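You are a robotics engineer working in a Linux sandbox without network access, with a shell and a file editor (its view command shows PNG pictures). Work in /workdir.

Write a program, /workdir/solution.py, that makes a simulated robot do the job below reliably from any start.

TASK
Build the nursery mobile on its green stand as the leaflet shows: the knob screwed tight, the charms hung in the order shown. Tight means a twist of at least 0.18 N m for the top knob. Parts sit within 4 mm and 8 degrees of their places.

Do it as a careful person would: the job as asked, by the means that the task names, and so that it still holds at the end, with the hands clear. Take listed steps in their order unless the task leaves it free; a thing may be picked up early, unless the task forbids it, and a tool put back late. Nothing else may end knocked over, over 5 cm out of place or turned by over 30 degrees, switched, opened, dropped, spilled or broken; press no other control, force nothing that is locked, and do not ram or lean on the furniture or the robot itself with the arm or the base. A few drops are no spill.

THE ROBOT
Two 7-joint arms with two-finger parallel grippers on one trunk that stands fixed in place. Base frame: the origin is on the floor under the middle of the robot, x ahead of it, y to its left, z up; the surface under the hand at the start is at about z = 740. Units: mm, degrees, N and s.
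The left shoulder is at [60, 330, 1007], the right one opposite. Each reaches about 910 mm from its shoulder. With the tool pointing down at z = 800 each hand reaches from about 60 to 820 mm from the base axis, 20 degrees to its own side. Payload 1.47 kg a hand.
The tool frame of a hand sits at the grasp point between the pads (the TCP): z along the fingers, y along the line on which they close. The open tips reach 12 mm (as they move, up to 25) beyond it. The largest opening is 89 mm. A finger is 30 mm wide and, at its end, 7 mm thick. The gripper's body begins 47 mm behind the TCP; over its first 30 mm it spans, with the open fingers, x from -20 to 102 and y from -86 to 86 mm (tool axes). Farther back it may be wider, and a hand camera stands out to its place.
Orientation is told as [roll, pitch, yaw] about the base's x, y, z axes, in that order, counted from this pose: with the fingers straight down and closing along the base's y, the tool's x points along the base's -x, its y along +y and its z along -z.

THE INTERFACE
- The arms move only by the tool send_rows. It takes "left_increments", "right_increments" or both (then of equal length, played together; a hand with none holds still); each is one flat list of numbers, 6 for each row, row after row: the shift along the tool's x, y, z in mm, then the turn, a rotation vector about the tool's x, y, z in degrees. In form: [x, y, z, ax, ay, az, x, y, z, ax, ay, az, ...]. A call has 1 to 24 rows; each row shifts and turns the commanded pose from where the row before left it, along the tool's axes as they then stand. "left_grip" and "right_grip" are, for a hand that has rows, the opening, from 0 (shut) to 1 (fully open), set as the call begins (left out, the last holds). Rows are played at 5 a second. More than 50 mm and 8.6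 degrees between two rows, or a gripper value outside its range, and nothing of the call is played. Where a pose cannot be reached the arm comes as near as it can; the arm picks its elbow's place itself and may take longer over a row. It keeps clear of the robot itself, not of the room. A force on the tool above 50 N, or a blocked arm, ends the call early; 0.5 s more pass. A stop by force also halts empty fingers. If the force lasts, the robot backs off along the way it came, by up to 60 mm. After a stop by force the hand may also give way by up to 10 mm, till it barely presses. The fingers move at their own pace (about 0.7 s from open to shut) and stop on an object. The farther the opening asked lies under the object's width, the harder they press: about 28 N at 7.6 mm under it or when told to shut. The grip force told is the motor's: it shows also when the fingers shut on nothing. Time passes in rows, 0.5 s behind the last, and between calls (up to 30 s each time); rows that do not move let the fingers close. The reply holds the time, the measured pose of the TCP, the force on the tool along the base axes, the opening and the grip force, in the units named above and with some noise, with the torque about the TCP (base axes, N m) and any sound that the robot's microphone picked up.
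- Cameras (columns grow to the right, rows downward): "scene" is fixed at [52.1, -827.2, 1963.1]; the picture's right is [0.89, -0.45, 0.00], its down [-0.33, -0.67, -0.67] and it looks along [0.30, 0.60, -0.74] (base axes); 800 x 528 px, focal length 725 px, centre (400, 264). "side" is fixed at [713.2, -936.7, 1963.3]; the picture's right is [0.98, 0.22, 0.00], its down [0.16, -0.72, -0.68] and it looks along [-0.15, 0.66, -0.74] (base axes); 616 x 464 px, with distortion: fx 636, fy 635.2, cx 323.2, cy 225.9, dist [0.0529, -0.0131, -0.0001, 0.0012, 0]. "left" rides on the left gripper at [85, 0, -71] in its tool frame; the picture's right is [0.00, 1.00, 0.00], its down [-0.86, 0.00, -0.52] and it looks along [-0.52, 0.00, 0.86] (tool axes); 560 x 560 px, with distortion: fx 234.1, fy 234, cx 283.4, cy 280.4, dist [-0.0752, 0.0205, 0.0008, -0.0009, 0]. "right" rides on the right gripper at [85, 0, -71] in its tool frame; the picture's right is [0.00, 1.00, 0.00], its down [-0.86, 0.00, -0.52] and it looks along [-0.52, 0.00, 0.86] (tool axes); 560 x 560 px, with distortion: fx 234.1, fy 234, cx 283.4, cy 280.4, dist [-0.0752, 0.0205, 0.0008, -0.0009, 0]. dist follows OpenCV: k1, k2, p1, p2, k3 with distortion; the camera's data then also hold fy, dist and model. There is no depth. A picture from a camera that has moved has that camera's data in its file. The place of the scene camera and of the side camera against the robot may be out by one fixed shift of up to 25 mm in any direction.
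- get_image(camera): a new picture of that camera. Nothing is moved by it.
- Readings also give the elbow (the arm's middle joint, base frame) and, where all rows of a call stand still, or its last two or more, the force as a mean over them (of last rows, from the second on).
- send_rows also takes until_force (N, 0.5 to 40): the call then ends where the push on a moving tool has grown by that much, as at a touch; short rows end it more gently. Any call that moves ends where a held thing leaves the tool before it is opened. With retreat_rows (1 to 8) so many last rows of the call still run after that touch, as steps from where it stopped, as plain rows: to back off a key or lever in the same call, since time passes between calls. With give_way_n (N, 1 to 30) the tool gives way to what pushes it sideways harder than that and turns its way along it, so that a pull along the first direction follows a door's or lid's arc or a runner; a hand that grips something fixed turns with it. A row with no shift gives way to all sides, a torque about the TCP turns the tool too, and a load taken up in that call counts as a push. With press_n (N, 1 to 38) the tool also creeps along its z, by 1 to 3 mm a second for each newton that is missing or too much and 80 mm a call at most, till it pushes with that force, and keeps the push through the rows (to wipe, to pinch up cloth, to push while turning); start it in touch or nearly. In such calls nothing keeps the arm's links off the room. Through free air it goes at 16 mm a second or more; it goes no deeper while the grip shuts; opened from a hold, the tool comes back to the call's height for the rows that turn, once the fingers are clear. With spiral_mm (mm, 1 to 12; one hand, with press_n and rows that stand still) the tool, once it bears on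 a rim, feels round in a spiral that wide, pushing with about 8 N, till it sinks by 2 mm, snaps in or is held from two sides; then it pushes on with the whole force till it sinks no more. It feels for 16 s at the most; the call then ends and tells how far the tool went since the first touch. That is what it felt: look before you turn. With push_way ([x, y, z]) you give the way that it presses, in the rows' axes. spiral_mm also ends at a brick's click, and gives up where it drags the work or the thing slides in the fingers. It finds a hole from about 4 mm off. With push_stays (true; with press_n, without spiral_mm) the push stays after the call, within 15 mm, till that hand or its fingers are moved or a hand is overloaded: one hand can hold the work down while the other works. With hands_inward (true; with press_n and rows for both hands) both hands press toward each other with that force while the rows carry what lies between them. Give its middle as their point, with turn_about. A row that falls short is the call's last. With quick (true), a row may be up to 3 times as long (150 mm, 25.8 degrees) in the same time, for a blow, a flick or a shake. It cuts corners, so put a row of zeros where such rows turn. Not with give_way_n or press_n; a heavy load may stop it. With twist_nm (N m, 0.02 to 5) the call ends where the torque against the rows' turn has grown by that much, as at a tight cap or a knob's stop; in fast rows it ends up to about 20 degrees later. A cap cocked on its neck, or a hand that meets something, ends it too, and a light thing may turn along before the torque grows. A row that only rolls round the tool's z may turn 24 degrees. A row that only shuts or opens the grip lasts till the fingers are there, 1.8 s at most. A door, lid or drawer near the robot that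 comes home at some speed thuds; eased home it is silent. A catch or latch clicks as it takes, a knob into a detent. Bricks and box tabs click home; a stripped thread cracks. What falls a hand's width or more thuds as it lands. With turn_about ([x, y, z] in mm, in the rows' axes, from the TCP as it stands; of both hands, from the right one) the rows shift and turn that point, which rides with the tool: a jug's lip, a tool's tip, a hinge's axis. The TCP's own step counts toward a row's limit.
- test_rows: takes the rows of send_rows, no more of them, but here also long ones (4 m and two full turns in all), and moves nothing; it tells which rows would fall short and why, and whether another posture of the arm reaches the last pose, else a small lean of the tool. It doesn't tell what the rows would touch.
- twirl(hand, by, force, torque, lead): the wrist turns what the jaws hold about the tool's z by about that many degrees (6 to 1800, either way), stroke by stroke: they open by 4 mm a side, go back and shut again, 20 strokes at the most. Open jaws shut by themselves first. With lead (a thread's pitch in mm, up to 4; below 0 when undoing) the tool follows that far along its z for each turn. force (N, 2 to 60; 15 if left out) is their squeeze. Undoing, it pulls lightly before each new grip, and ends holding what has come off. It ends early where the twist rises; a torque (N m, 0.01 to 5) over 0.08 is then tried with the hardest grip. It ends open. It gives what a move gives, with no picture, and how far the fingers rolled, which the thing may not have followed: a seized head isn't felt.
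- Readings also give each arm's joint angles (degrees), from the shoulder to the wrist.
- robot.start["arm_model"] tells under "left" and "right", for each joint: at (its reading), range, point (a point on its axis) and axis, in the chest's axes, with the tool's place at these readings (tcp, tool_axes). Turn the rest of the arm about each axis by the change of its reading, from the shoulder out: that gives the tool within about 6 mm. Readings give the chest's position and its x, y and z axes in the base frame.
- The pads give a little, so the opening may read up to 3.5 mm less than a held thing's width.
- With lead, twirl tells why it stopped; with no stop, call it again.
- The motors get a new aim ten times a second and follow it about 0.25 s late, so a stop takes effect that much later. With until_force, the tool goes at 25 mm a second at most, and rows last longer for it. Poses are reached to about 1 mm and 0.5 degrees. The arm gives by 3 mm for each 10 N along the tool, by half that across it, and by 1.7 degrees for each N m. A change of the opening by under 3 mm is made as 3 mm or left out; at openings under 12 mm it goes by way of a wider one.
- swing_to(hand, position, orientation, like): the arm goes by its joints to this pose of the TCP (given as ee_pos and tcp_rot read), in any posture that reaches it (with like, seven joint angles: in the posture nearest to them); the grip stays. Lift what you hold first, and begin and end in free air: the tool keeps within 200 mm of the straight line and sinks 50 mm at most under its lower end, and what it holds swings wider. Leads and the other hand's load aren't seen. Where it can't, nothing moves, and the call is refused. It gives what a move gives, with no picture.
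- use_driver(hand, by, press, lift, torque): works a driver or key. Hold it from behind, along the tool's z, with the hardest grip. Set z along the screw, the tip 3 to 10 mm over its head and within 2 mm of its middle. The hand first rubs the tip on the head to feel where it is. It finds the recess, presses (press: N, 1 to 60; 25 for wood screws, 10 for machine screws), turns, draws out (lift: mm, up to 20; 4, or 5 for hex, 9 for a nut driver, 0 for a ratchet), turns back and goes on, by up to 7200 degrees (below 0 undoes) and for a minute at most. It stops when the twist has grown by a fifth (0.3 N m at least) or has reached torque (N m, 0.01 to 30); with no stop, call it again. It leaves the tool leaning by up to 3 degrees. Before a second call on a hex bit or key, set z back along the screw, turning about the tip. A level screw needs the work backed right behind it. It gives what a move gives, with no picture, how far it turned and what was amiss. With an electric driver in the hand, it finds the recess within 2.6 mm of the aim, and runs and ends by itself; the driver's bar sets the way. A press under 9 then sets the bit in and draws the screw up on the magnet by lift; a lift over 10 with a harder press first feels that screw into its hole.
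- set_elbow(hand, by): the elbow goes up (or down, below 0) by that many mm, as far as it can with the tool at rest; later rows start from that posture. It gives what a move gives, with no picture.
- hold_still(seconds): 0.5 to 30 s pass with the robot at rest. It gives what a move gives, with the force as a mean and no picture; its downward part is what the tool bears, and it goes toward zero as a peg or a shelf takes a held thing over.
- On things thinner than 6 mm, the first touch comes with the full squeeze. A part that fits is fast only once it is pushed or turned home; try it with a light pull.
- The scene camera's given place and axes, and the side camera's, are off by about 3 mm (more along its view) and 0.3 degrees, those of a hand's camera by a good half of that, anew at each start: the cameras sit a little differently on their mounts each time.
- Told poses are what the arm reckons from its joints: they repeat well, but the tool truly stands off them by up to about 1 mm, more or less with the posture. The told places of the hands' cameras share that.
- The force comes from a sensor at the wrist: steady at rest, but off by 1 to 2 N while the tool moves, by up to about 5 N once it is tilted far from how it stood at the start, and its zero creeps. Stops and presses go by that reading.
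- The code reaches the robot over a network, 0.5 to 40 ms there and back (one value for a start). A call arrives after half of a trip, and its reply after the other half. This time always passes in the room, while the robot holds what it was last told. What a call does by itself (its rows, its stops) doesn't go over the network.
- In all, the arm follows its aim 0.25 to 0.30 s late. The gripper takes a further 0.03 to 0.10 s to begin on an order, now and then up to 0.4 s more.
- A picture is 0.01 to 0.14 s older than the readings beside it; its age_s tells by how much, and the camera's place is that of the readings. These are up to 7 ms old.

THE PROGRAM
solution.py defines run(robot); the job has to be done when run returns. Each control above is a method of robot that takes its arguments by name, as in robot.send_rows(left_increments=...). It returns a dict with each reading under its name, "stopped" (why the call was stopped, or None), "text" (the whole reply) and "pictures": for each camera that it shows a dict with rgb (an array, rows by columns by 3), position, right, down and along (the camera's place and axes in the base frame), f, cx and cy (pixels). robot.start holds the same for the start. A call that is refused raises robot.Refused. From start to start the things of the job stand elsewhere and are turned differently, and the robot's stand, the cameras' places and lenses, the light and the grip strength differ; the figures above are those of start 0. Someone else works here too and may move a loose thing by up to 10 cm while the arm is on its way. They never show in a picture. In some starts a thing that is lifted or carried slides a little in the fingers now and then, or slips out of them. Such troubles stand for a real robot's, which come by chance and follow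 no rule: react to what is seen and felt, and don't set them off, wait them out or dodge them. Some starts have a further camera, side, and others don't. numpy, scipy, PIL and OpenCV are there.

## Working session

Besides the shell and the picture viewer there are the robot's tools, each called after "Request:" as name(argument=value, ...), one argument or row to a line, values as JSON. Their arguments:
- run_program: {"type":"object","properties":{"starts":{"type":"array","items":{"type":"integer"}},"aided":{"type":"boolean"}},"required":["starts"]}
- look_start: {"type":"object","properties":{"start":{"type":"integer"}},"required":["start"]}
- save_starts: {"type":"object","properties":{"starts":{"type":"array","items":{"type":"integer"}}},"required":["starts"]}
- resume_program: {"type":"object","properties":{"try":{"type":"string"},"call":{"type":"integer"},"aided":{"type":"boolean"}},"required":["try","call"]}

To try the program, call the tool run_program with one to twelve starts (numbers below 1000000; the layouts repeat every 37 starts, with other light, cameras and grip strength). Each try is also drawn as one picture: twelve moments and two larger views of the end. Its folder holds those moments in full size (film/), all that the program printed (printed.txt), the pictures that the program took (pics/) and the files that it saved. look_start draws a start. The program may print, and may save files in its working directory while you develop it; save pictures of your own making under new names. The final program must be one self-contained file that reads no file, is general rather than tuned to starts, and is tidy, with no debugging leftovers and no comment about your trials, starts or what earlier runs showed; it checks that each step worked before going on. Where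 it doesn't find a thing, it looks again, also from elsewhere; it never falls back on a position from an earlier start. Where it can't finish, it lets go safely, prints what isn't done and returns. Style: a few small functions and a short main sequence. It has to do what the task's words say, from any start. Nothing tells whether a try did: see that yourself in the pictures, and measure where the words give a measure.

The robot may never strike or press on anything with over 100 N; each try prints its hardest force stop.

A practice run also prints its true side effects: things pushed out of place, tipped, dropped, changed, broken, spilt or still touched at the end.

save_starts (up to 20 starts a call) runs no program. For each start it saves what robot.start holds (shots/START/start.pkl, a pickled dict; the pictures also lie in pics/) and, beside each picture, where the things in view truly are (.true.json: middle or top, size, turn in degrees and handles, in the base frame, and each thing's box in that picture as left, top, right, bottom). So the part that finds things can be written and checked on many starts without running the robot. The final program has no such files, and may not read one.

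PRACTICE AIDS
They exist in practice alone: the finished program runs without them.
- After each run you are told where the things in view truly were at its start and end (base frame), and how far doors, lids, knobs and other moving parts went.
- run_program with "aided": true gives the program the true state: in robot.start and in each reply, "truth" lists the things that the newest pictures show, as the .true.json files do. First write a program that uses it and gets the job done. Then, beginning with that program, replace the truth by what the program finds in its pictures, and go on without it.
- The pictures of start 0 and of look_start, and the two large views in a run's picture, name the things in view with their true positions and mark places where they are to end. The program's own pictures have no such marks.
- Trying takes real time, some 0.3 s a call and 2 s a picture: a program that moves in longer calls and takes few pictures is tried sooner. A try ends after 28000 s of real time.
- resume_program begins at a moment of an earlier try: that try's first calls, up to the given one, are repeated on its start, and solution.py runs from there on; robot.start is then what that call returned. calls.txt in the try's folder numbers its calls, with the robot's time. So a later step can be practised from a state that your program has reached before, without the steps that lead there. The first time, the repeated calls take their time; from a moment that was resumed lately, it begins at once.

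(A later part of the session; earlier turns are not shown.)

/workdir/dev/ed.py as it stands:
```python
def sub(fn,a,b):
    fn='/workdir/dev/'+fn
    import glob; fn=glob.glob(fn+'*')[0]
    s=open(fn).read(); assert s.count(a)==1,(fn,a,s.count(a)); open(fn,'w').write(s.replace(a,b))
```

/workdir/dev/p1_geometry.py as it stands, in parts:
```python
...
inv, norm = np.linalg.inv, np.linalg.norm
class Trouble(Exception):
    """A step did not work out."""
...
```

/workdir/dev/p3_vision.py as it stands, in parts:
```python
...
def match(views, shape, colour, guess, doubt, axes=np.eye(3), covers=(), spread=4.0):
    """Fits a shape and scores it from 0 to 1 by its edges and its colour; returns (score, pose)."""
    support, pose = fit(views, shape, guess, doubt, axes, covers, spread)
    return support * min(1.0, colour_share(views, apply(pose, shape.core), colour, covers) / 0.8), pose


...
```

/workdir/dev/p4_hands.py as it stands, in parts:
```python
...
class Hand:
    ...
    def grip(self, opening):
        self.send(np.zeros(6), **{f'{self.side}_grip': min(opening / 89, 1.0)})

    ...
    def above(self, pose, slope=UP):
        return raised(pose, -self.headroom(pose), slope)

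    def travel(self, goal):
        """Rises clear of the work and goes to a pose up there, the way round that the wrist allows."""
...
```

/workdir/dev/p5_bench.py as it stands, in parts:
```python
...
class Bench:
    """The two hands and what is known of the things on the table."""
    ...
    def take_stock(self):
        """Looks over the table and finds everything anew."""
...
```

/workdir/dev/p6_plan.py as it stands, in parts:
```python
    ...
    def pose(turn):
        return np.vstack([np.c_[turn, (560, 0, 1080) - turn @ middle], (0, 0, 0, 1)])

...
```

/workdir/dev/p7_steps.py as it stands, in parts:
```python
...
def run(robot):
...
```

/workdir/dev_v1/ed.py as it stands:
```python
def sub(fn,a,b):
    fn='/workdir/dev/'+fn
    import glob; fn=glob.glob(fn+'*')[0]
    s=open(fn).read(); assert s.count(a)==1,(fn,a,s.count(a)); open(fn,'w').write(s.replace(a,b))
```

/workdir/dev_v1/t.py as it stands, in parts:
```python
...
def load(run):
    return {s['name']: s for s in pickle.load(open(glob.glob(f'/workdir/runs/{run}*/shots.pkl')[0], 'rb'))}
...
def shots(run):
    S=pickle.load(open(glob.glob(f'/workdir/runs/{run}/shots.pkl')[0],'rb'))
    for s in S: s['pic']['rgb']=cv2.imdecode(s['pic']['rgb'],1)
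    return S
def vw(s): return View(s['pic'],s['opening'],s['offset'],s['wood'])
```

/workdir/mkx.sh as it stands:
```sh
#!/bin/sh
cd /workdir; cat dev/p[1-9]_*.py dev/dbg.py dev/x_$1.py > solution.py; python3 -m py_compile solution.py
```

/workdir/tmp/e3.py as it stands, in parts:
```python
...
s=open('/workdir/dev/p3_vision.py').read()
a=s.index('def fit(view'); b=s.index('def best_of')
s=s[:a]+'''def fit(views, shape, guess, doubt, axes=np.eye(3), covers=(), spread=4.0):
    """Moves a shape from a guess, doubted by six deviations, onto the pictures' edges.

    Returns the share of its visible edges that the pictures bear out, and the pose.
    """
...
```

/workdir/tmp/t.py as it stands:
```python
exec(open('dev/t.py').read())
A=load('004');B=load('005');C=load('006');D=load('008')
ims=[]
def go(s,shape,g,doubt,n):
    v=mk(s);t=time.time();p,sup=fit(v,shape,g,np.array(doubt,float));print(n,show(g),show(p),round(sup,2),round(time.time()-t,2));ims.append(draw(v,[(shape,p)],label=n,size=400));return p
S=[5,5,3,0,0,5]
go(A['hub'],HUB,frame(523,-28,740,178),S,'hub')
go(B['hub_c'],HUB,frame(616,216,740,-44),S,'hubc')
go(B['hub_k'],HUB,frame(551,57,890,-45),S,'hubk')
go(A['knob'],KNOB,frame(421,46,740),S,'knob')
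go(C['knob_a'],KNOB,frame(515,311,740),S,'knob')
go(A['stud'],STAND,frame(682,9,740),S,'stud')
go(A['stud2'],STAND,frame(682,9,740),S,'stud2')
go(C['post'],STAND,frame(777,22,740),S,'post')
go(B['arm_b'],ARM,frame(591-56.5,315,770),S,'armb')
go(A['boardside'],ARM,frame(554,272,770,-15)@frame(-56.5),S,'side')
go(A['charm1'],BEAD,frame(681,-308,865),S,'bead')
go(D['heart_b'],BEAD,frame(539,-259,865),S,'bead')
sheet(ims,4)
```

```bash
    for view, other in zip(views, (taker, giver)):
        view.near.append((gripper(round(other.opening)), other.pose))
    doubt = np.array([3, 3, 3, 4, 4, 4])
    doubt[3 + part.handles[0][1]] = 15
    part.pose = giver.pose @ giver.held
    try:
        bench.sight(views, part, doubt, part.pose[:3, :3])
        taker.settle(part.pose @ grasp.pose @ frame(z=-50), 1.0)
        close_on(taker, part, grasp)
    except Trouble:
        taker.grip(grasp.opening)
        taker.move(taker.pose @ frame(z=-100))
        raise
    finally:
        part.pose = None
    giver.load = None
    giver.grip(giver.grasp.opening)
    giver.move(giver.pose @ frame(z=-100), pace=15)
    bench.park(giver)


def lower(hand, goal, beyond=2.5, force=3.5):
    """Lowers the load to a pose until it bears; returns how far above that pose it stands."""
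    hand.move(raised(goal, -beyond) @ inv(hand.held), pace=2, until_force=force)
    return (hand.pose @ hand.held)[2, 3] - goal[2, 3]


def release(hand, mounted=True):
    part, hand.load = hand.load, None
    part.pose, part.mounted = hand.pose @ hand.held, mounted
    part.last_seen = part.middle()
    hand.grip(hand.grasp.opening - 4)
    hand.move(raised(hand.pose, 40), pace=10)


def lay_down(bench, hand):
    """Lays the load on a free spot of the table; returns it."""
    part, place = hand.load, free_spot(bench, hand)
    hand.travel(hand.above(place @ inv(hand.held)))
    hand.feel(raised(place, 25) @ inv(hand.held))
    lower(hand, place, beyond=6)
    release(hand, mounted=False)
    return part


def fetch(bench, part, goals):
    """Gets a part into a hand that can mount it at one of the goals; returns the hand and that goal."""
    for hand in bench.hands:
        if hand.load not in (None, part):
            bench.locate(lay_down(bench, hand))
    for _ in range(4):
        if not bench.holder(part):
            pick(bench, part, *plan_pick(bench, part, goals))
        hand = bench.holder(part)
        cost, goal = nearest_goal(hand, part, hand.grasp, goals)
        if cost < 3:
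            return hand, goal
        cost, grasp = passing(bench, hand, part, hand.grasp, goals)
        if cost < 3:
            hand_over(bench, hand, grasp)
        else:
            bench.locate(lay_down(bench, hand))
    raise Trouble(f'no hand can bring the {part.name} to its place')


def seat(hand, goal, over):
    """Sets the load, from over mm higher, into its seat, feeling for the hole if it bears on a rim."""
    hand.travel(hand.above(goal @ inv(hand.held)))
    hand.feel(raised(goal, over + 12) @ inv(hand.held))
    check_load(hand)
    hand.settle(raised(goal, over + 3) @ inv(hand.held), 0.3)
    if lower(hand, goal) > 4 and lower(hand, goal, force=8) > 4:
        hand.send(np.zeros((5, 6)), press_n=7, spiral_mm=3, push_way=(-hand.pose[2, :3]).tolist())
        if (hand.pose @ hand.held)[2, 3] - goal[2, 3] > 4:
            raise Trouble(f'the {hand.load.name} does not go into its seat')


def confirm(bench, hand, part):
    """Checks that a part has stayed where it was put, from more sides if one look leaves doubt."""
    if not (bench.sees([hand.look_at(hand.pose, part.middle())], part, LOOSE)
            or bench.sees(bench.look_around(part.middle()), part, LOOSE)):
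        part.mounted &= part is bench.knob    # a knob whose thread has caught must not be pulled at
        raise Trouble(f'the {part.name} has not stayed in its place')


# ---------------------------------------------------------------- the steps

def set_stand(bench):
    """Step 1: the stand, moved only if the mobile cannot be built where it is."""
    stand, bench.site = bench.stand, choose_site(bench)
    for part in in_the_way(bench, bench.site):
        hand, _ = fetch(bench, part, [part.pose])
        bench.locate(lay_down(bench, hand))
    if distance(bench.site, stand.pose) > 1:
        start = stand.pose
        hand, goal = fetch(bench, stand, [frame(*bench.site[:3, 3], yaw_of(start))])
        passed = [goal + share * (start - goal) for share in np.linspace(0, 1, 12)]
        lift = 12 if min(gap(STAND, pose, bench.around()) for pose in passed) > 10 else 55
        hand.move(raised(hand.pose, lift + 5), pace=8)
        hand.move(raised(goal, lift) @ inv(hand.held), pace=20)
        check_load(hand)
        hand.move(raised(goal, -8) @ inv(hand.held), pace=3, until_force=9)
        release(hand, mounted=False)
        stand.pose = frame(*stand.pose[:2, 3], TABLE)
        confirm(bench, hand, stand)
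    stand.pose = frame(*stand.pose[:3, 3], yaw_of(bench.site))


def fit_hub(bench):
    """Step 2: the hub onto the post."""
    hub, stand = bench.hub, bench.stand
    hand, goal = fetch(bench, hub, [stand.pose @ HUB_SEAT @ frame(yaw=yaw) for yaw in SQUARE])
    views = [hand.look_at(goal @ inv(hand.held), goal[:3, 3])]
    bench.sight(views, stand)
    stand.pose = fit(views, POST, stand.pose, [1.5, 1.5, 0, 0, 0, 0])[1]
    seat(hand, frame(*(stand.pose @ HUB_SEAT)[:3, 3], yaw_of(goal)), 39)
    release(hand)
    hub.pose = stand.pose @ HUB_SEAT
    confirm(bench, hand, hub)


def arm_in(bench, socket):
    return next((arm for arm in bench.arms if arm.mounted and distance(arm.pose @ HOOK, socket @ HOOK) < 60), None)


def fit_arm(bench):
    """Step 3: the loose arm nearest to the post into the free socket farthest from the board."""
    hub = bench.hub
    arm = min((a for a in bench.arms if not a.mounted),
              key=lambda a: 0 if a.pose is None else distance(a.pose @ frame(41.5), hub.pose))
    free = [k for k, socket in enumerate(sockets(hub.pose)) if arm_in(bench, socket) is None]
    k = max(free, key=lambda k: distance(sockets(hub.pose)[k], bench.board.pose))
    hand, goal = fetch(bench, arm, [sockets(hub.pose)[k]])
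    bench.sight([hand.look_at(goal @ inv(hand.held), hub.middle())], hub, LOOSE)
    seat(hand, sockets(hub.pose)[k], 18)
    release(hand)
    confirm(bench, hand, arm)


def start_knob(bench):
    """Step 4: the knob onto the stud, turned until its thread holds."""
    knob, stand = bench.knob, bench.stand
    hand, goal = fetch(bench, knob, [stand.pose @ KNOB_START @ frame(yaw=yaw) for yaw in ROUND])
    bench.sight([hand.look_at(goal @ inv(hand.held), bench.hub.middle())], bench.hub, LOOSE)
    seat(hand, frame(*bench.hub.pose[:2, 3], goal[2, 3], yaw_of(goal) + 70 - hand.twist(goal @ inv(hand.held))), 3)
    start = hand.pose @ hand.held
    hand.move(*(start @ frame(z=-0.5 - turn / 240, yaw=-turn) @ inv(hand.held) for turn in range(7, 141, 7)))
    if hand.move(raised(hand.pose, 4), pace=0.5, until_force=3.5):
        raise Trouble('the thread of the knob has not caught')
    release(hand)
    confirm(bench, hand, knob)


def tighten_knob(bench):
    """Step 4, continued: the knob screwed down until the wrist feels the torque."""
    knob = bench.knob

    def upright(hand):
        return pads_at(frame(*knob.pose[:3, 3], hand.azimuth(knob.pose)) @ frame(z=knob.grip.floor), knob.grip.width, 0)

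    hand = min(bench.hands, key=lambda h: h.effort(h.above(upright(h))))
    bench.park(bench.other(hand))
    hand.grip(knob.grip.width + 22)
    hand.travel(hand.above(upright(hand)))
    bench.sight([hand.look()], knob, LOOSE)
    hand.feel(upright(hand), within=0.4)
    for _ in range(6):
        hand.note(hand.robot.twirl(hand=hand.side, by=720, torque=0.26, lead=1.5))
        if hand.stopped:
            break
    tight = 'torque asked' in (hand.stopped or '')
    hand.grip(knob.grip.width + 22)
    hand.move(raised(hand.pose, 40), pace=10)
    knob.pose = bench.stand.pose @ KNOB_SEAT
    confirm(bench, hand, knob)
    if not tight:
        raise Trouble('the knob is not tight')
    bench.tight = True


def place_of(bench, charm):
    return hook(socket_for(bench.hub.pose, charm), charm)


def thread_in(bench, hand, charm):
    """Brings a charm down past the end of its arm and slides its stem into the fork; returns its place."""
    arm = arm_in(bench, socket_for(bench.hub.pose, charm))
    views = [hand.look_at(hook(arm.pose, charm, 35) @ inv(hand.held), apply(arm.pose, (50, 0, 8)))]
    bench.hub.pose = at_height(level(bench.hub.pose), 890)
    bench.sight(views, bench.hub)
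    arm.pose = socket_for(bench.hub.pose, charm)
    bench.sight(views, arm, np.array([0.3, 0.3, 0, 0, 0, 3]))
    hand.travel(hand.above(beside(arm.pose, charm) @ inv(hand.held)))
    hand.feel(raised(beside(arm.pose, charm), 17) @ inv(hand.held))
    check_load(hand)
    hand.feel(raised(hook(arm.pose, charm, 28), 17) @ inv(hand.held), within=0.5)
    try:
        hand.feel(raised(hook(arm.pose, charm), 17) @ inv(hand.held), force=3.5, within=0.6)
    except Trouble:
        hand.move(*(raised(place, 17) @ inv(hand.held) for place in (hook(arm.pose, charm, 30), beside(arm.pose, charm))), pace=5)
        raise
    return hook(arm.pose, charm)


def hang_charm(bench, charm):
    """Step 5: a charm into the fork of its arm; one that already hangs there is only set straight."""
    goal = place_of(bench, charm)
    hanging = charm.pose is not None and distance(charm.pose, goal) < 22
    hand, _ = fetch(bench, charm, [goal if hanging else beside(socket_for(bench.hub.pose, charm), charm)])
    if hanging:
        hand.feel(raised(hand.pose, 6))
        hand.feel(raised(goal, 6) @ inv(hand.held), force=3.5, within=0.6)
    else:
        goal = thread_in(bench, hand, charm)
    lower(hand, goal, beyond=4)
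    release(hand)
    charm.pose = goal
    confirm(bench, hand, charm)


def inspect(bench):
    """Looks at the mobile from all sides; a charm that is out of its place counts as not hung."""
    views = bench.look_around(bench.hub.middle())
    bench.sight(views, bench.hub)
    for arm in bench.arms:
        bench.sight(views, arm, np.array([0.5, 0.5, 0.5, 1, 1, 2]))
    for charm in bench.charms:
        place = hook(arm_in(bench, socket_for(bench.hub.pose, charm)).pose, charm)
        charm.mounted = (bench.sees(views, charm, LOOSE) and distance(charm.pose, place) < 3.2
                         and norm(turn_between(charm.pose, place)) < 6.5)
        if not charm.mounted:
            print(f'the {charm.name} is out of its place')
    if not all(charm.mounted for charm in bench.charms):
        raise Trouble('the mobile is not finished')


def build(bench):
    """The leaflet's steps that are still to do, in their order."""
    if not bench.hub.mounted:
        set_stand(bench)
        fit_hub(bench)
    while not all(arm.mounted for arm in bench.arms):
        fit_arm(bench)
    if not bench.knob.mounted:
        start_knob(bench)
    if not bench.tight:
        tighten_knob(bench)
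    for charm in bench.charms:
        if not charm.mounted:
            hang_charm(bench, charm)
    inspect(bench)


def back_off(bench):
    """Takes both hands gently out of the work; a load that is caught there is let go."""
    for hand in bench.hands:
        for _ in range(3):
            with suppress(Trouble):
                if hand.headroom(hand.pose) < -3:
                    if not hand.load:
                        hand.grip(hand.opening + 12)
                    if not hand.move(hand.above(hand.pose, hand.way_out), pace=10, until_force=6 + 10 * (hand.load is bench.stand)):
                        hand.load = None
                        continue
                bench.park(hand)
                break


def finish(bench):
    """Lays down what is still held, parks the hands and tells what is not done."""
    for hand in bench.hands:
        with suppress(Trouble):
            if hand.load:
                lay_down(bench, hand)
    back_off(bench)
    for part in bench.parts:
        if not part.mounted:
            print(f'not done: the {part.name} is not in its place')
    if not bench.tight:
        print('not done: the knob is not tight')


def run(robot):
    bench = Bench(robot)
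    bench.wake()
    for _ in range(8):
        try:
            bench.take_stock()
            build(bench)
            break
        except (Trouble, robot.Refused) as trouble:
            print(trouble)
            back_off(bench)
    finish(bench)
E
python3 - <<'E'
import sys; sys.path.insert(0,'/workdir/dev')
from ed import sub
sub('p1','from functools','from contextlib import suppress\nfrom functools')
s=open('/workdir/dev/dbg.py').read()
a=s.index('def _a_plan'); b=s.index('def _a_lower')
s=s[:a]+'''def _a_plan(a, k, r, b):
    if b is None: return [_tm.process_time()]
    _log(' plan', a[1].name, _show(a[1].pose), r[0].side, 'proper' if r[1].proper else 'PINCH', 'lean %.0f twist %.0f cpu %.1f' % (lean_of(a[1].pose @ r[1].pose), r[0].twist(a[1].pose @ r[1].pose), _tm.process_time() - b[0]))
def _a_locate(a, k, r, b):
    if b is not None: _log(' LOCATE #%d' % (len(_shots) - 1), a[1].name, _show(a[1].pose))
def _a_search(a, k, r, b):
    if b is not None: _log('  search', a[2].name, len(a[1]), 'views', *['%.2f %s' % (s, np.round(p[:3, 3])) for s, p in r[:2]])
def _a_over(a, k, r, b):
    _log(' HANDOVER', a[1].side, 'begins' if b is None else 'done')
def _a_spot(a, k, r, b):
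    if b is not None: _log(' LAYDOWN', a[1].load.name, _show(r))
def _a_close(a, k, r, b):
    if b is not None: _log('  grip', a[0].side, 'w', a[0].opening, 'of', a[2].width, 'at', _show(a[0].pose), 'slope', np.array(a[0].way_out))
def _a_site(a, k, r, b):
    if b is not None: _log(' site', _show(r)[:4], 'cost %.1f' % site_cost(a[0], r), 'front', a[0].area[0])
'''+s[b:]
s=s.replace("(Bench, 'sight', _a_refit)","(Bench, 'sees', _a_refit)").replace("(_g, 'plan', _a_plan)","(_g, 'plan_pick', _a_plan), (Bench, 'locate', _a_locate), (Bench, 'search', _a_search), (_g, 'hand_over', _a_over), (_g, 'free_spot', _a_spot), (_g, 'close_on', _a_close), (_g, 'choose_site', _a_site)")
s=s.replace("""'score %.2f sup %.2f' % (_S['match'][0], _S['fit'][0]), _show(_S['match'][1]), 'd', _show(inv(b[0]) @ _S['match'][1]))""","""'score %.2f' % _S['best'][0], _show(_S['best'][1]), 'd', _show(inv(b[0]) @ _S['best'][1]))""")
s=s.replace("""'sup %.2f' % _S['fit'][0], 'd', _show(inv(b[0]) @ a[0].held)""","""'sup %.2f' % _S['best'][0], 'd', _show(inv(b[0]) @ a[0].held)""")
s=s.replace("def _a_match(","def _a_best(a, k, r, b):\n    if b is not None: _S['best'] = r\ndef _a_match(").replace("(_g, 'match', _a_match),","(_g, 'match', _a_match), (_g, 'best_of', _a_best),")
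open('/workdir/dev/dbg.py','w').write(s)
s=open('/workdir/tmp/pl.py').read()
s=s.replace("for t,p in zip(b.things,poses): t.pose=p","for t,p in zip([b.stand,b.hub,b.knob,*b.arms,*b.charms,b.leaflet,b.rack,b.board,b.wall],poses): t.pose=p").replace("print(n,'%.0f mm %.1fs'%(distance(s,here),time.time()-t0),end='; ')","print(n,'%.0f mm %.1fs'%(distance(s,here),time.time()-t0),*[p.name for p in in_the_way(b,s)],end='; ')")
open('/workdir/tmp/pl.py','w').write(s)
E
./mk.sh; OMP_NUM_THREADS=1 python3 tmp/pl.py
```

```text
1572 solution.py
0 0 mm 0.1s; 1 79 mm 0.8s; 2 300 mm 1.4s; 3 250 mm 2.5s; 4 250 mm 1.3s; 5 78 mm 1.5s; 6 0 mm 0.1s; 7 77 mm 1.9s; 8 0 mm 1.6s; 9 0 mm 0.1s; 10 121 mm 0.5s; 11 51 mm 2.0s; 12 0 mm 1.4s knob; 13 186 mm 1.2s; 14 188 mm 1.4s; 15 61 mm 1.9s; 16 136 mm 1.2s; 17 72 mm 1.4s; 18 120 mm 1.5s knob; 19 0 mm 0.1s; 20 0 mm 0.3s; 21 58 mm 1.3s; 22 0 mm 0.1s; 23 0 mm 0.8s knob; 24 0 mm 0.2s; 25 164 mm 0.9s; 26 56 mm 1.6s; 27 0 mm 0.1s; 28 89 mm 1.2s; 29 89 mm 1.9s; 30 147 mm 1.4s; 31 42 mm 0.5s; 32 113 mm 1.3s knob; 33 94 mm 0.8s; 34 0 mm 0.1s; 36 218 mm 2.1s; 
```

View /workdir/tmp/a.png

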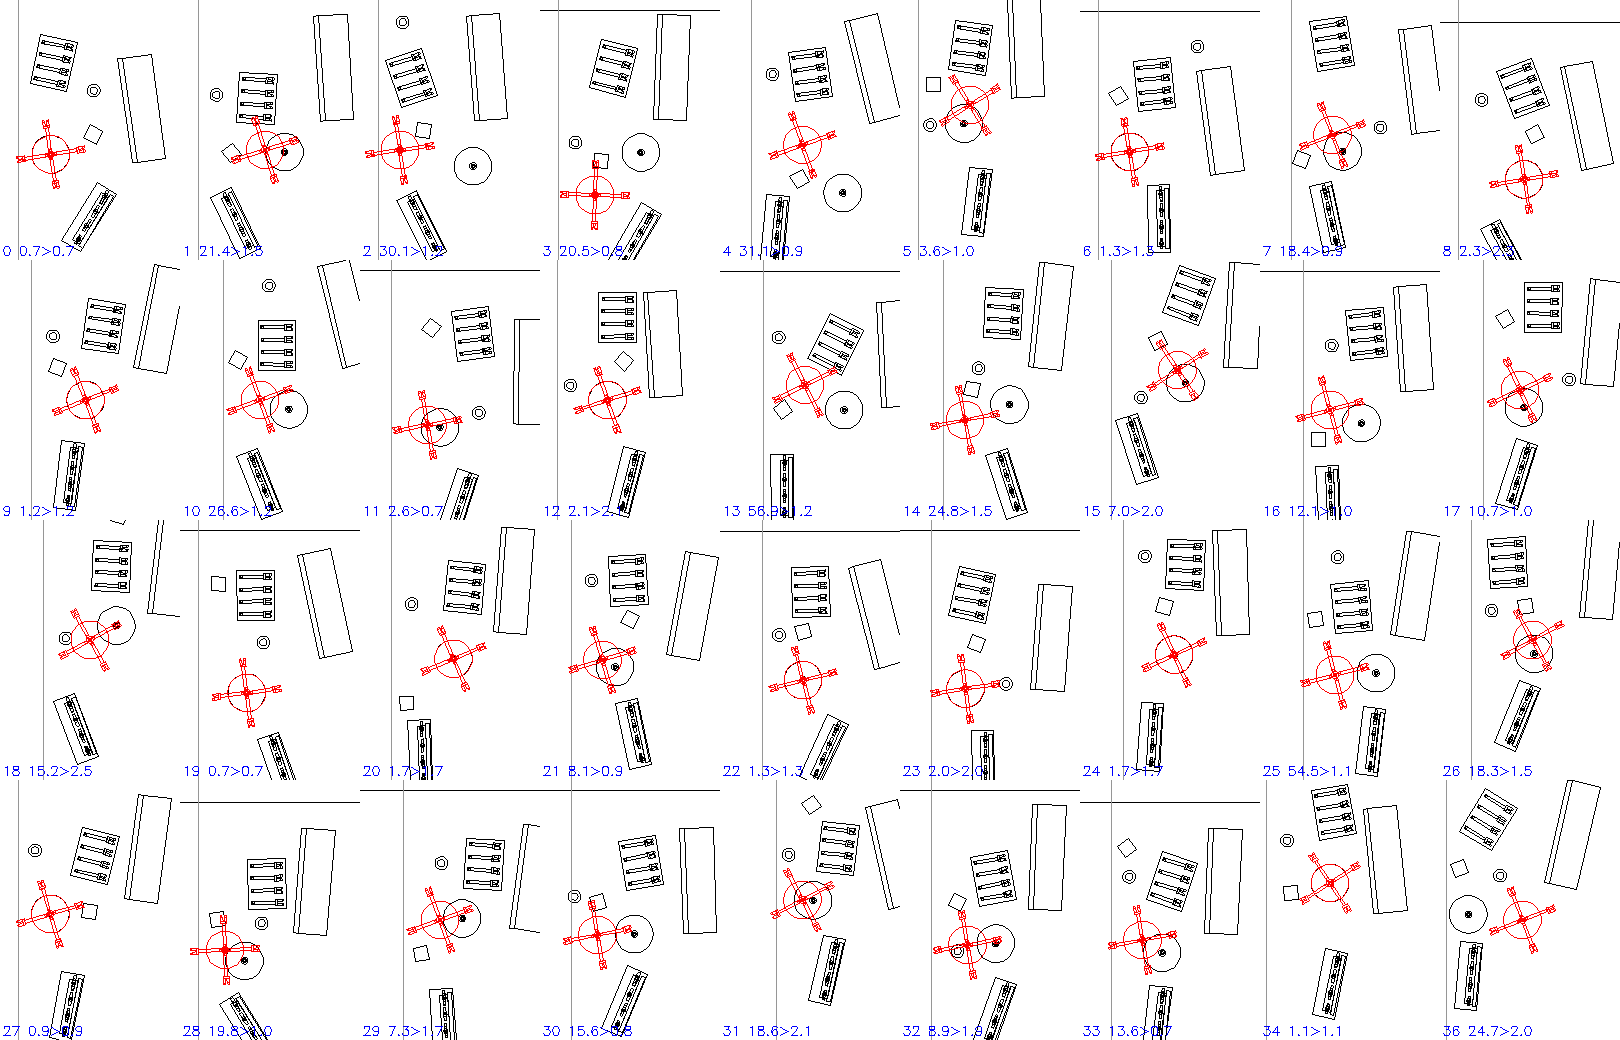

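```bash
cd /workdir; wc -l dev/p*.py; cat > tmp/reg.py <<'E'
# regression of the survey stage on stored first surveys
exec(open('/workdir/dev/t.py').read())
class R: pass
from multiprocessing import Pool
cv2.setNumThreads(1)
def job(run):
    S=shots(run); n=int(run.split('start')[1])
    r=R(); r.start=pickle.load(open(f'shots/0/start.pkl','rb'))
    b=Bench(r); k=next(i for i,s in enumerate(S) if s['side']=='right' and s['wood'] is not None)
    V=[vw(s) for s in S[k:k+6]]; b.survey=lambda: V
    def no(*a): raise Trouble('locate '+a[0].name)
    b.locate=no
    try: b.take_stock()
    except Trouble as e: return f'{run} {e}'
    return f'{run[4:]} ok'
if __name__=='__main__':
    print(*Pool(2).map(job,[d.split('/')[1] for d in sorted(glob.glob('runs/01[34]_*'))]),sep='; ')
E
time OMP_NUM_THREADS=1 python3 tmp/reg.py
```

```text
  190 dev/p1_geometry.py
   97 dev/p2_parts.py
  219 dev/p3_vision.py
  165 dev/p4_hands.py
  266 dev/p5_bench.py
  177 dev/p6_plan.py
  367 dev/p7_steps.py
 1481 total
start0 ok; start1 ok; start2 ok; start3 ok; start4 ok; start5 ok; start6 ok; start7 ok; start10 ok; start11 ok; start12 ok; start14 ok; start15 ok; start16 ok; start17 ok; start18 ok; start19 ok; start7 ok; start8 ok; start9 ok
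real	2m25.541s
user	4m19.243s
sys	0m4.449s
```

```bash
cd /workdir; python3 - <<'E'
import sys; sys.path.insert(0,'/workdir/dev')
from ed import sub
sub('p7','for _ in range(8):','for _ in range(ATTEMPTS):')
sub('p7','''# ---------------------------------------------------------------- the steps
''','''# ---------------------------------------------------------------- the steps

ATTEMPTS = 8    # how often the table is looked over anew before the job is given up

''')
E
cat > dev/x_fix.py <<'E'

ATTEMPTS = 12
_fetch = fetch; _done = set(); _rng = np.random.default_rng()
_P = dict(arm=0.45, knob=0.6, hub=0.3, heart=0.45, moon=0.45, cloud=0.45, star=0.45, stand=0)
def fetch(bench, part, goals):
    hand, goal = _fetch(bench, part, goals)
    if part not in _done:
        _done.add(part)
        if _rng.random() < _P[part.name]:
            p0 = hand.above(hand.pose); p1 = hand.above(goal @ inv(hand.held)); share = _rng.uniform(0, 1) ** 1.5
            p = p1.copy() if share > .5 else p0.copy(); p[:2, 3] = p0[:2, 3] + share * (p1 - p0)[:2, 3]
            p[0, 3] = max(p[0, 3], bench.area[0] + 110)
            hand.travel(p)
            part.last_seen = hand.pose[:3, 3]; hand.load = None; hand.grip(60); hand.grip(0)
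            raise Trouble(f'FIXTURE {part.name} at {part.last_seen.round()}')
    return hand, goal
E
./mkx.sh fix; cat > lg.sh <<'E'
#!/bin/bash
for d in $(ls -d /workdir/runs/$1_start$3* | sort -V); do echo "== $(basename $d)"; grep -hE "TROUBLE|EXC|SHORT|Error|spiral|LOCATE|HANDOVER.*done|LAYDOWN|PINCH|cpu .* s,|line [0-9]" $d/log.txt | sed -E "s/\{'press_n[^}]*\}/spiral/; s/J \[[^]]*\]//; s/stopped in row.*the (left|right) tool went//; s/'build', //; s/last match.*//; s/ +/ /g; s/^ ?[0-9.]+ c/c/; s/, elbow.*//" | uniq -f1 -w 20 | cut -c1-150 | head -${2:-8}; done
E
```

```text
(no output)
```

Request:
run_program(
  starts=[37,46,49],
  aided=true,
)

```text
start 37: the program ran to its end; ended at 965 s after 511 calls; force stops 0; side effects: pressed on hall east with the arm or base; picture: runs/017_start37/film.png
truly, at the start (base frame, mm): mobile stand middle [483.0, 0.0, 835.0], turned 163.0 degrees; mobile hub middle [653.0, 83.0, 751.0], turned 61.0 degrees; mobile arm middle [509.0, 441.0, 766.0], turned -12.0 degrees; mobile arm middle [499.0, 392.0, 766.0], turned -12.0 degrees; mobile arm middle [489.0, 343.0, 766.0], turned -12.0 degrees; mobile arm middle [479.0, 294.0, 766.0], turned -12.0 degrees; star charm middle [627.0, -281.0, 828.0], turned -121.0 degrees; cloud charm middle [696.0, -169.0, 832.0], turned -121.0 degrees; moon charm middle [593.0, -337.0, 827.0], turned -121.0 degrees; heart charm middle [662.0, -225.0, 827.0], turned -121.0 degrees; top knob middle [654.0, 258.0, 756.0], turned 136.0 degrees; end knob middle [460.0, -726.0, 761.0], turned 28.0 degrees; ribbon rod middle [575.0, -759.0, 766.0], turned 90.0 degrees; knob rest middle [460.0, -760.0, 747.0], turned -90.0 degrees; ribbon rod middle [645.0,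 -759.0, 766.0], turned 90.0 degrees; rod rest middle [610.0, -760.0, 750.0], turned -90.0 degrees
truly, at the end (base frame, mm): mobile stand middle [483.0, 0.0, 835.0], turned 163.0 degrees; mobile hub middle [483.0, 0.0, 901.0], turned -78.0 degrees; mobile arm middle [467.0, 73.0, 906.0], turned 102.0 degrees; mobile arm middle [556.0, 16.0, 906.0], turned 12.0 degrees; mobile arm middle [410.0, -16.0, 906.0], turned -168.0 degrees; mobile arm middle [499.0, -73.0, 906.0], turned -78.0 degrees; star charm middle [627.0, -281.0, 828.0], turned -121.0 degrees; cloud charm middle [696.0, -169.0, 832.0], turned -121.0 degrees; moon charm middle [593.0, -337.0, 827.0], turned -121.0 degrees; heart charm middle [662.0, -225.0, 827.0], turned -121.0 degrees; top knob middle [652.0, 239.0, 756.0], turned 132.0 degrees; parts board middle [495.0, 367.0, 755.0], turned -102.0 degrees
FIXTURE hub at [543.  34. 995.]
FIXTURE arm at [ 466.  148. 1000.]
FIXTURE arm at [ 494.  330. 1001.]
FIXTURE arm at [ 487.  302. 1000.]
the left hand met something on its way
the left hand met something on its way
the left hand met something on its way
the left hand met something on its way
the right hand met something on its way
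the left hand met something on its way
FIXTURE knob at [643. 242. 999.]
the knob is not where it should be
not done: the knob is not in its place
not done: the heart is not in its place
not done: the moon is not in its place
not done: the cloud is not in its place
not done: the star is not in its place
not done: the knob is not tight

start 46: the program ran to its end; ended at 1121 s after 548 calls; force stops 0; side effects: none; picture: runs/017_start46/film.png
truly, at the start (base frame, mm): mobile stand middle [623.0, 58.0, 835.0], turned 2.0 degrees; mobile hub middle [512.0, 189.0, 751.0], turned -21.0 degrees; mobile arm middle [705.0, 429.0, 766.0], turned -9.0 degrees; mobile arm middle [697.0, 380.0, 766.0], turned -9.0 degrees; mobile arm middle [689.0, 330.0, 766.0], turned -9.0 degrees; mobile arm middle [681.0, 281.0, 766.0], turned -9.0 degrees; star charm middle [561.0, -274.0, 828.0], turned -97.0 degrees; cloud charm middle [578.0, -143.0, 832.0], turned -97.0 degrees; moon charm middle [553.0, -339.0, 827.0], turned -97.0 degrees; heart charm middle [569.0, -209.0, 827.0], turned -97.0 degrees; top knob middle [491.0, 317.0, 756.0], turned 116.0 degrees; charm stand middle [555.0, -240.0, 804.0], turned 173.0 degrees
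truly, at the end (base frame, mm): mobile stand middle [622.0, 58.0, 835.0], turned 2.0 degrees; mobile hub middle [622.0, 58.0, 901.0], turned -68.0 degrees; mobile arm middle [594.0, 127.0, 908.0], turned 112.0 degrees; mobile arm middle [692.0, 85.0, 908.0], turned 22.0 degrees; mobile arm middle [553.0, 30.0, 908.0], turned -158.0 degrees; mobile arm middle [650.0, -12.0, 908.0], turned -68.0 degrees; star charm middle [561.0, -274.0, 828.0], turned -97.0 degrees; cloud charm middle [577.0, -142.0, 832.0], turned -86.0 degrees; moon charm middle [553.0, -339.0, 827.0], turned -97.0 degrees; heart charm middle [598.0, -164.0, 757.0], turned -46.0 degrees; top knob middle [622.0, 58.0, 935.0], turned -56.0 degrees
FIXTURE arm at [ 680.  326. 1003.]
the left hand met something at the arm
the knob has slipped out of the fingers
the heart has slipped out of the fingers
the heart is not to be seen
no hand can get at the heart
no hand can get at the heart
no hand can get at the heart
no hand can get at the heart
no hand can get at the heart
no hand can get at the heart
no hand can get at the heart
not done: the heart is not in its place
not done: the moon is not in its place
not done: the cloud is not in its place
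not done: the star is not in its place

start 49: the program ran to its end; ended at 1204 s after 661 calls; force stops 0; side effects: none; picture: runs/017_start49/film.png
truly, at the start (base frame, mm): mobile stand middle [551.0, 57.0, 835.0], turned -20.0 degrees; mobile hub middle [616.0, 216.0, 751.0], turned -44.0 degrees; mobile arm middle [591.0, 465.0, 766.0], turned 0.0 degrees; mobile arm middle [591.0, 415.0, 766.0], turned 0.0 degrees; mobile arm middle [591.0, 365.0, 766.0], turned 0.0 degrees; mobile arm middle [592.0, 315.0, 766.0], turned 0.0 degrees; star charm middle [627.0, -303.0, 828.0], turned -105.0 degrees; cloud charm middle [660.0, -175.0, 832.0], turned -105.0 degrees; moon charm middle [610.0, -366.0, 827.0], turned -105.0 degrees; heart charm middle [643.0, -239.0, 827.0], turned -105.0 degrees; top knob middle [403.0, 116.0, 756.0], turned 54.0 degrees; parts board middle [593.0, 390.0, 755.0], turned -90.0 degrees; nursery mobile leaflet middle [799.0, 287.0, 873.0], turned -87.0 degrees; charm stand middle [625.0, -268.0, 804.0], turned 165.0 degrees
truly, at the end (base frame, mm): mobile stand middle [471.0, 6.0, 835.0], turned -20.0 degrees; mobile hub middle [471.0, 6.0, 901.0], turned -84.0 degrees; mobile arm middle [463.0, 80.0, 906.0], turned 96.0 degrees; mobile arm middle [545.0, 14.0, 906.0], turned 6.0 degrees; mobile arm middle [397.0, -3.0, 906.0], turned -174.0 degrees; mobile arm middle [480.0, -69.0, 906.0], turned -84.0 degrees; star charm middle [627.0, -303.0, 828.0], turned -105.0 degrees; cloud charm middle [660.0, -175.0, 832.0], turned -105.0 degrees; moon charm middle [610.0, -366.0, 827.0], turned -105.0 degrees; heart charm middle [643.0, -239.0, 827.0], turned -105.0 degrees; top knob middle [476.0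, -252.0, 756.0], turned 158.0 degrees
FIXTURE knob at [460. 116. 999.]
no hand can bring the knob to its place
FIXTURE arm at [ 572.  373. 1001.]
the knob is not where it should be
the knob is not where it should be
the knob is not where it should be
the knob is not where it should be
the knob is not where it should be
the knob is not where it should be
the knob is not where it should be
the knob is not where it should be
the knob is not where it should be
not done: the knob is not in its place
not done: the heart is not in its place
not done: the moon is not in its place
not done: the cloud is not in its place
not done: the star is not in its place
not done: the knob is not tight
```

```bash
cd /workdir; ./lg.sh 017 34
```

```text
== 017_start37
c38 TROUBLE #9 ('FIXTURE hub at [543. 34. 995.]',) ['fit_hub', 'fetch'] 
c62 LOCATE #19 hub [564.2 35.8 754.4 117.7 0.3 30.7]
c73 LAYDOWN hub [ 480. -275. 740. 45. 0. 0.]
c89 LOCATE #24 hub [ 481.1 -275.1 741.1 45. 0. 0. ]
c166 TROUBLE #35 ('FIXTURE arm at [ 466. 148. 1000.]',) ['fit_arm', 'fetch'] 
c191 LOCATE #45 arm [ 507.7 150.6 758.5 -177.2 9.3 0.1]
c236 TROUBLE #51 ('FIXTURE arm at [ 494. 330. 1001.]',) ['fit_arm', 'fetch'] 
c259 LOCATE #61 arm [700.2 311.4 747.2 147.5 -3.4 -88.7]
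c259 plan arm [700.2 311.4 747.2 147.5 -3.4 -88.7] left PINCH lean 20 twist -46 cpu 0.3
c285 HANDOVER left done
c317 TROUBLE #69 ('FIXTURE arm at [ 487. 302. 1000.]',) ['fit_arm', 'fetch'] 
c333 TROUBLE #75 ('the left hand met something on its way',) ['take_stock', 'survey', 'park', 'travel'] 
c342 TROUBLE #77 ('the left hand met something on its way',) ['take_stock', 'survey', 'travel'] 
c351 TROUBLE #79 ('the left hand met something on its way',) ['take_stock', 'survey', 'travel'] 
c360 TROUBLE #81 ('the left hand met something on its way',) ['take_stock', 'survey', 'travel'] 
c364 TROUBLE #81 ('the right hand met something on its way',) ['take_stock', 'survey', 'travel'] 
c365 TROUBLE #81 ('the left hand met something on its way',) ['back_off', 'park', 'travel'] 
c374 TROUBLE #83 ('the left hand met something on its way',) ['take_stock', 'survey', 'travel'] 
c403 LOCATE #93 arm [ 702.6 387.6 747.8 -131.7 -2.8 91.8]
c403 plan arm [ 702.6 387.6 747.8 -131.7 -2.8 91.8] left PINCH lean 0 twist -131 cpu 0.3
c436 HANDOVER left done
c475 TROUBLE #101 ('FIXTURE knob at [643. 242. 999.]',) ['start_knob', 'fetch'] 
c503 LOCATE #111 knob [650. 241.2 749.5 -12.2 -43.6 161.9]
c503 plan knob [650. 241.2 749.5 -12.2 -43.6 161.9] left PINCH lean 0 twist -29 cpu 0.2
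c507 TROUBLE #112 ('the knob is not where it should be',) ['fetch', 'fetch', 'pick', 'sight'] 
c511 cpu 149 s, 113 pictures
== 017_start46
c138 TROUBLE #24 ('FIXTURE arm at [ 680. 326. 1003.]',) ['fit_arm', 'fetch'] 
c161 LOCATE #34 arm [626.2 330.1 770.6 -7.1 0.8 -7.1]
c169 TROUBLE #35 ('the left hand met something at the arm',) ['fetch', 'fetch', 'pick', 'close_on'] 
c194 LOCATE #45 arm [648.6 438.3 771.5 -9.1 0.7 -1.4]
c278 TROUBLE #56 ('the knob has slipped out of the fingers',) ['fetch', 'travel', 'move', 'send'] 
c301 LOCATE #66 knob [551.6 249.7 739.5 122.3 0. 0. ]
c362 TROUBLE #74 ('the heart has slipped out of the fingers',) ['fetch', 'travel', 'move', 'send'] 
c385 TROUBLE #84 ('the heart is not to be seen',) ['take_stock', 'locate'] 
c408 LOCATE #94 heart [ 624.1 -136.2 756.5 150.9 83.4 106.8]
c408 TROUBLE #94 ('no hand can get at the heart',) ['hang_charm', 'fetch', 'fetch', 'plan_pick'] 
c432 LOCATE #104 heart [ 624.5 -137. 757.4 121.5 87. 76.9]
c432 TROUBLE #104 ('no hand can get at the heart',) ['hang_charm', 'fetch', 'fetch', 'plan_pick'] 
c455 LOCATE #114 heart [ 624.7 -136.9 758.5 -27.4 88. -72.2]
c455 TROUBLE #114 ('no hand can get at the heart',) ['hang_charm', 'fetch', 'fetch', 'plan_pick'] 
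c478 LOCATE #124 heart [ 624.7 -137.1 758.4 145.5 -86.6 79.2]
c478 TROUBLE #124 ('no hand can get at the heart',) ['hang_charm', 'fetch', 'fetch', 'plan_pick'] 
c501 LOCATE #134 heart [ 624.7 -137.2 757.7 151.7 -86.4 73. ]
c501 TROUBLE #134 ('no hand can get at the heart',) ['hang_charm', 'fetch', 'fetch', 'plan_pick'] 
c524 LOCATE #144 heart [ 624.5 -137.2 758.2 115.9 85. 71.4]
c524 TROUBLE #144 ('no hand can get at the heart',) ['hang_charm', 'fetch', 'fetch', 'plan_pick'] 
c547 LOCATE #154 heart [ 624.9 -136.7 758.7 -14.6 87.2 -59.2]
c547 TROUBLE #154 ('no hand can get at the heart',) ['hang_charm', 'fetch', 'fetch', 'plan_pick'] 
c548 cpu 170 s, 155 pictures
== 017_start49
c42 TROUBLE #9 ('FIXTURE knob at [460. 116. 999.]',) ['set_stand', 'fetch'] 
c66 LOCATE #19 knob [459.6 123.6 749.7 -84.2 -42.8 167. ]
c66 plan knob [459.6 123.6 749.7 -84.2 -42.8 167. ] right PINCH lean 0 twist 28 cpu 1.2
c82 LAYDOWN knob [ 509.4 -207.4 767.7 139.5 -42.8 167. ]
c97 LOCATE #24 knob [ 506.3 -200.7 749.1 -51.4 -35.9 160.4]
c97 plan knob [ 506.3 -200.7 749.1 -51.4 -35.9 160.4] right PINCH lean 0 twist 81 cpu 0.3
c110 LAYDOWN knob [ 486.6 -229.5 768.7 177.2 -35.9 160.4]
c125 LOCATE #29 knob [ 482.6 -223.1 750.5 -142.6 -43.8 171.6]
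c125 plan knob [ 482.6 -223.1 750.5 -142.6 -43.8 171.6] right PINCH lean 0 twist 11 cpu 0.2
c139 LAYDOWN knob [ 508.1 -233. 767.7 123. -43.8 171.6]
c157 LOCATE #34 knob [ 508.1 -225.4 751.2 -99.1 -44.5 166.3]
c157 plan knob [ 508.1 -225.4 751.2 -99.1 -44.5 166.3] right PINCH lean 0 twist 49 cpu 0.3
c169 LAYDOWN knob [ 508.4 -233.2 767.4 131.7 -44.5 166.3]
c185 LOCATE #39 knob [ 506.1 -221.5 749.8 -74.3 -39.6 158. ]
c185 TROUBLE #39 ('no hand can bring the knob to its place',) ['set_stand', 'fetch', 'fetch'] 
c211 LOCATE #49 knob [ 507.9 -222.5 749.8 -131.5 -42.6 172. ]
c329 TROUBLE #66 ('FIXTURE arm at [ 572. 373. 1001.]',) ['fit_arm', 'fetch'] 
c352 LOCATE #76 arm [544.5 373.2 770.3 -0.8 0.4 4. ]
c361 LOCATE #80 knob [ 507.3 -221.6 751.2 -108.6 -44.9 165.9]
c417 plan knob [ 507.3 -221.6 751.2 -108.6 -44.9 165.9] right PINCH lean 0 twist 38 cpu 0.1
c440 TROUBLE #92 ('the knob is not where it should be',) ['fetch', 'fetch', 'hand_over', 'sight'] 
c468 TROUBLE #100 ('the knob is not where it should be',) ['fetch', 'fetch', 'hand_over', 'sight'] 
c493 TROUBLE #108 ('the knob is not where it should be',) ['fetch', 'fetch', 'hand_over', 'sight'] 
c519 TROUBLE #116 ('the knob is not where it should be',) ['fetch', 'fetch', 'hand_over', 'sight'] 
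c544 TROUBLE #124 ('the knob is not where it should be',) ['fetch', 'fetch', 'hand_over', 'sight'] 
c571 TROUBLE #132 ('the knob is not where it should be',) ['fetch', 'fetch', 'hand_over', 'sight'] 
c595 TROUBLE #140 ('the knob is not where it should be',) ['fetch', 'fetch', 'hand_over', 'sight'] 
c620 TROUBLE #148 ('the knob is not where it should be',) ['fetch', 'fetch', 'hand_over', 'sight'] 
c647 TROUBLE #156 ('the knob is not where it should be',) ['fetch', 'fetch', 'hand_over', 'sight'] 
c651 LAYDOWN knob [ 481.4 -256.2 767.3 150.1 -45.7 169.8]
c661 cpu 175 s, 157 pictures
```

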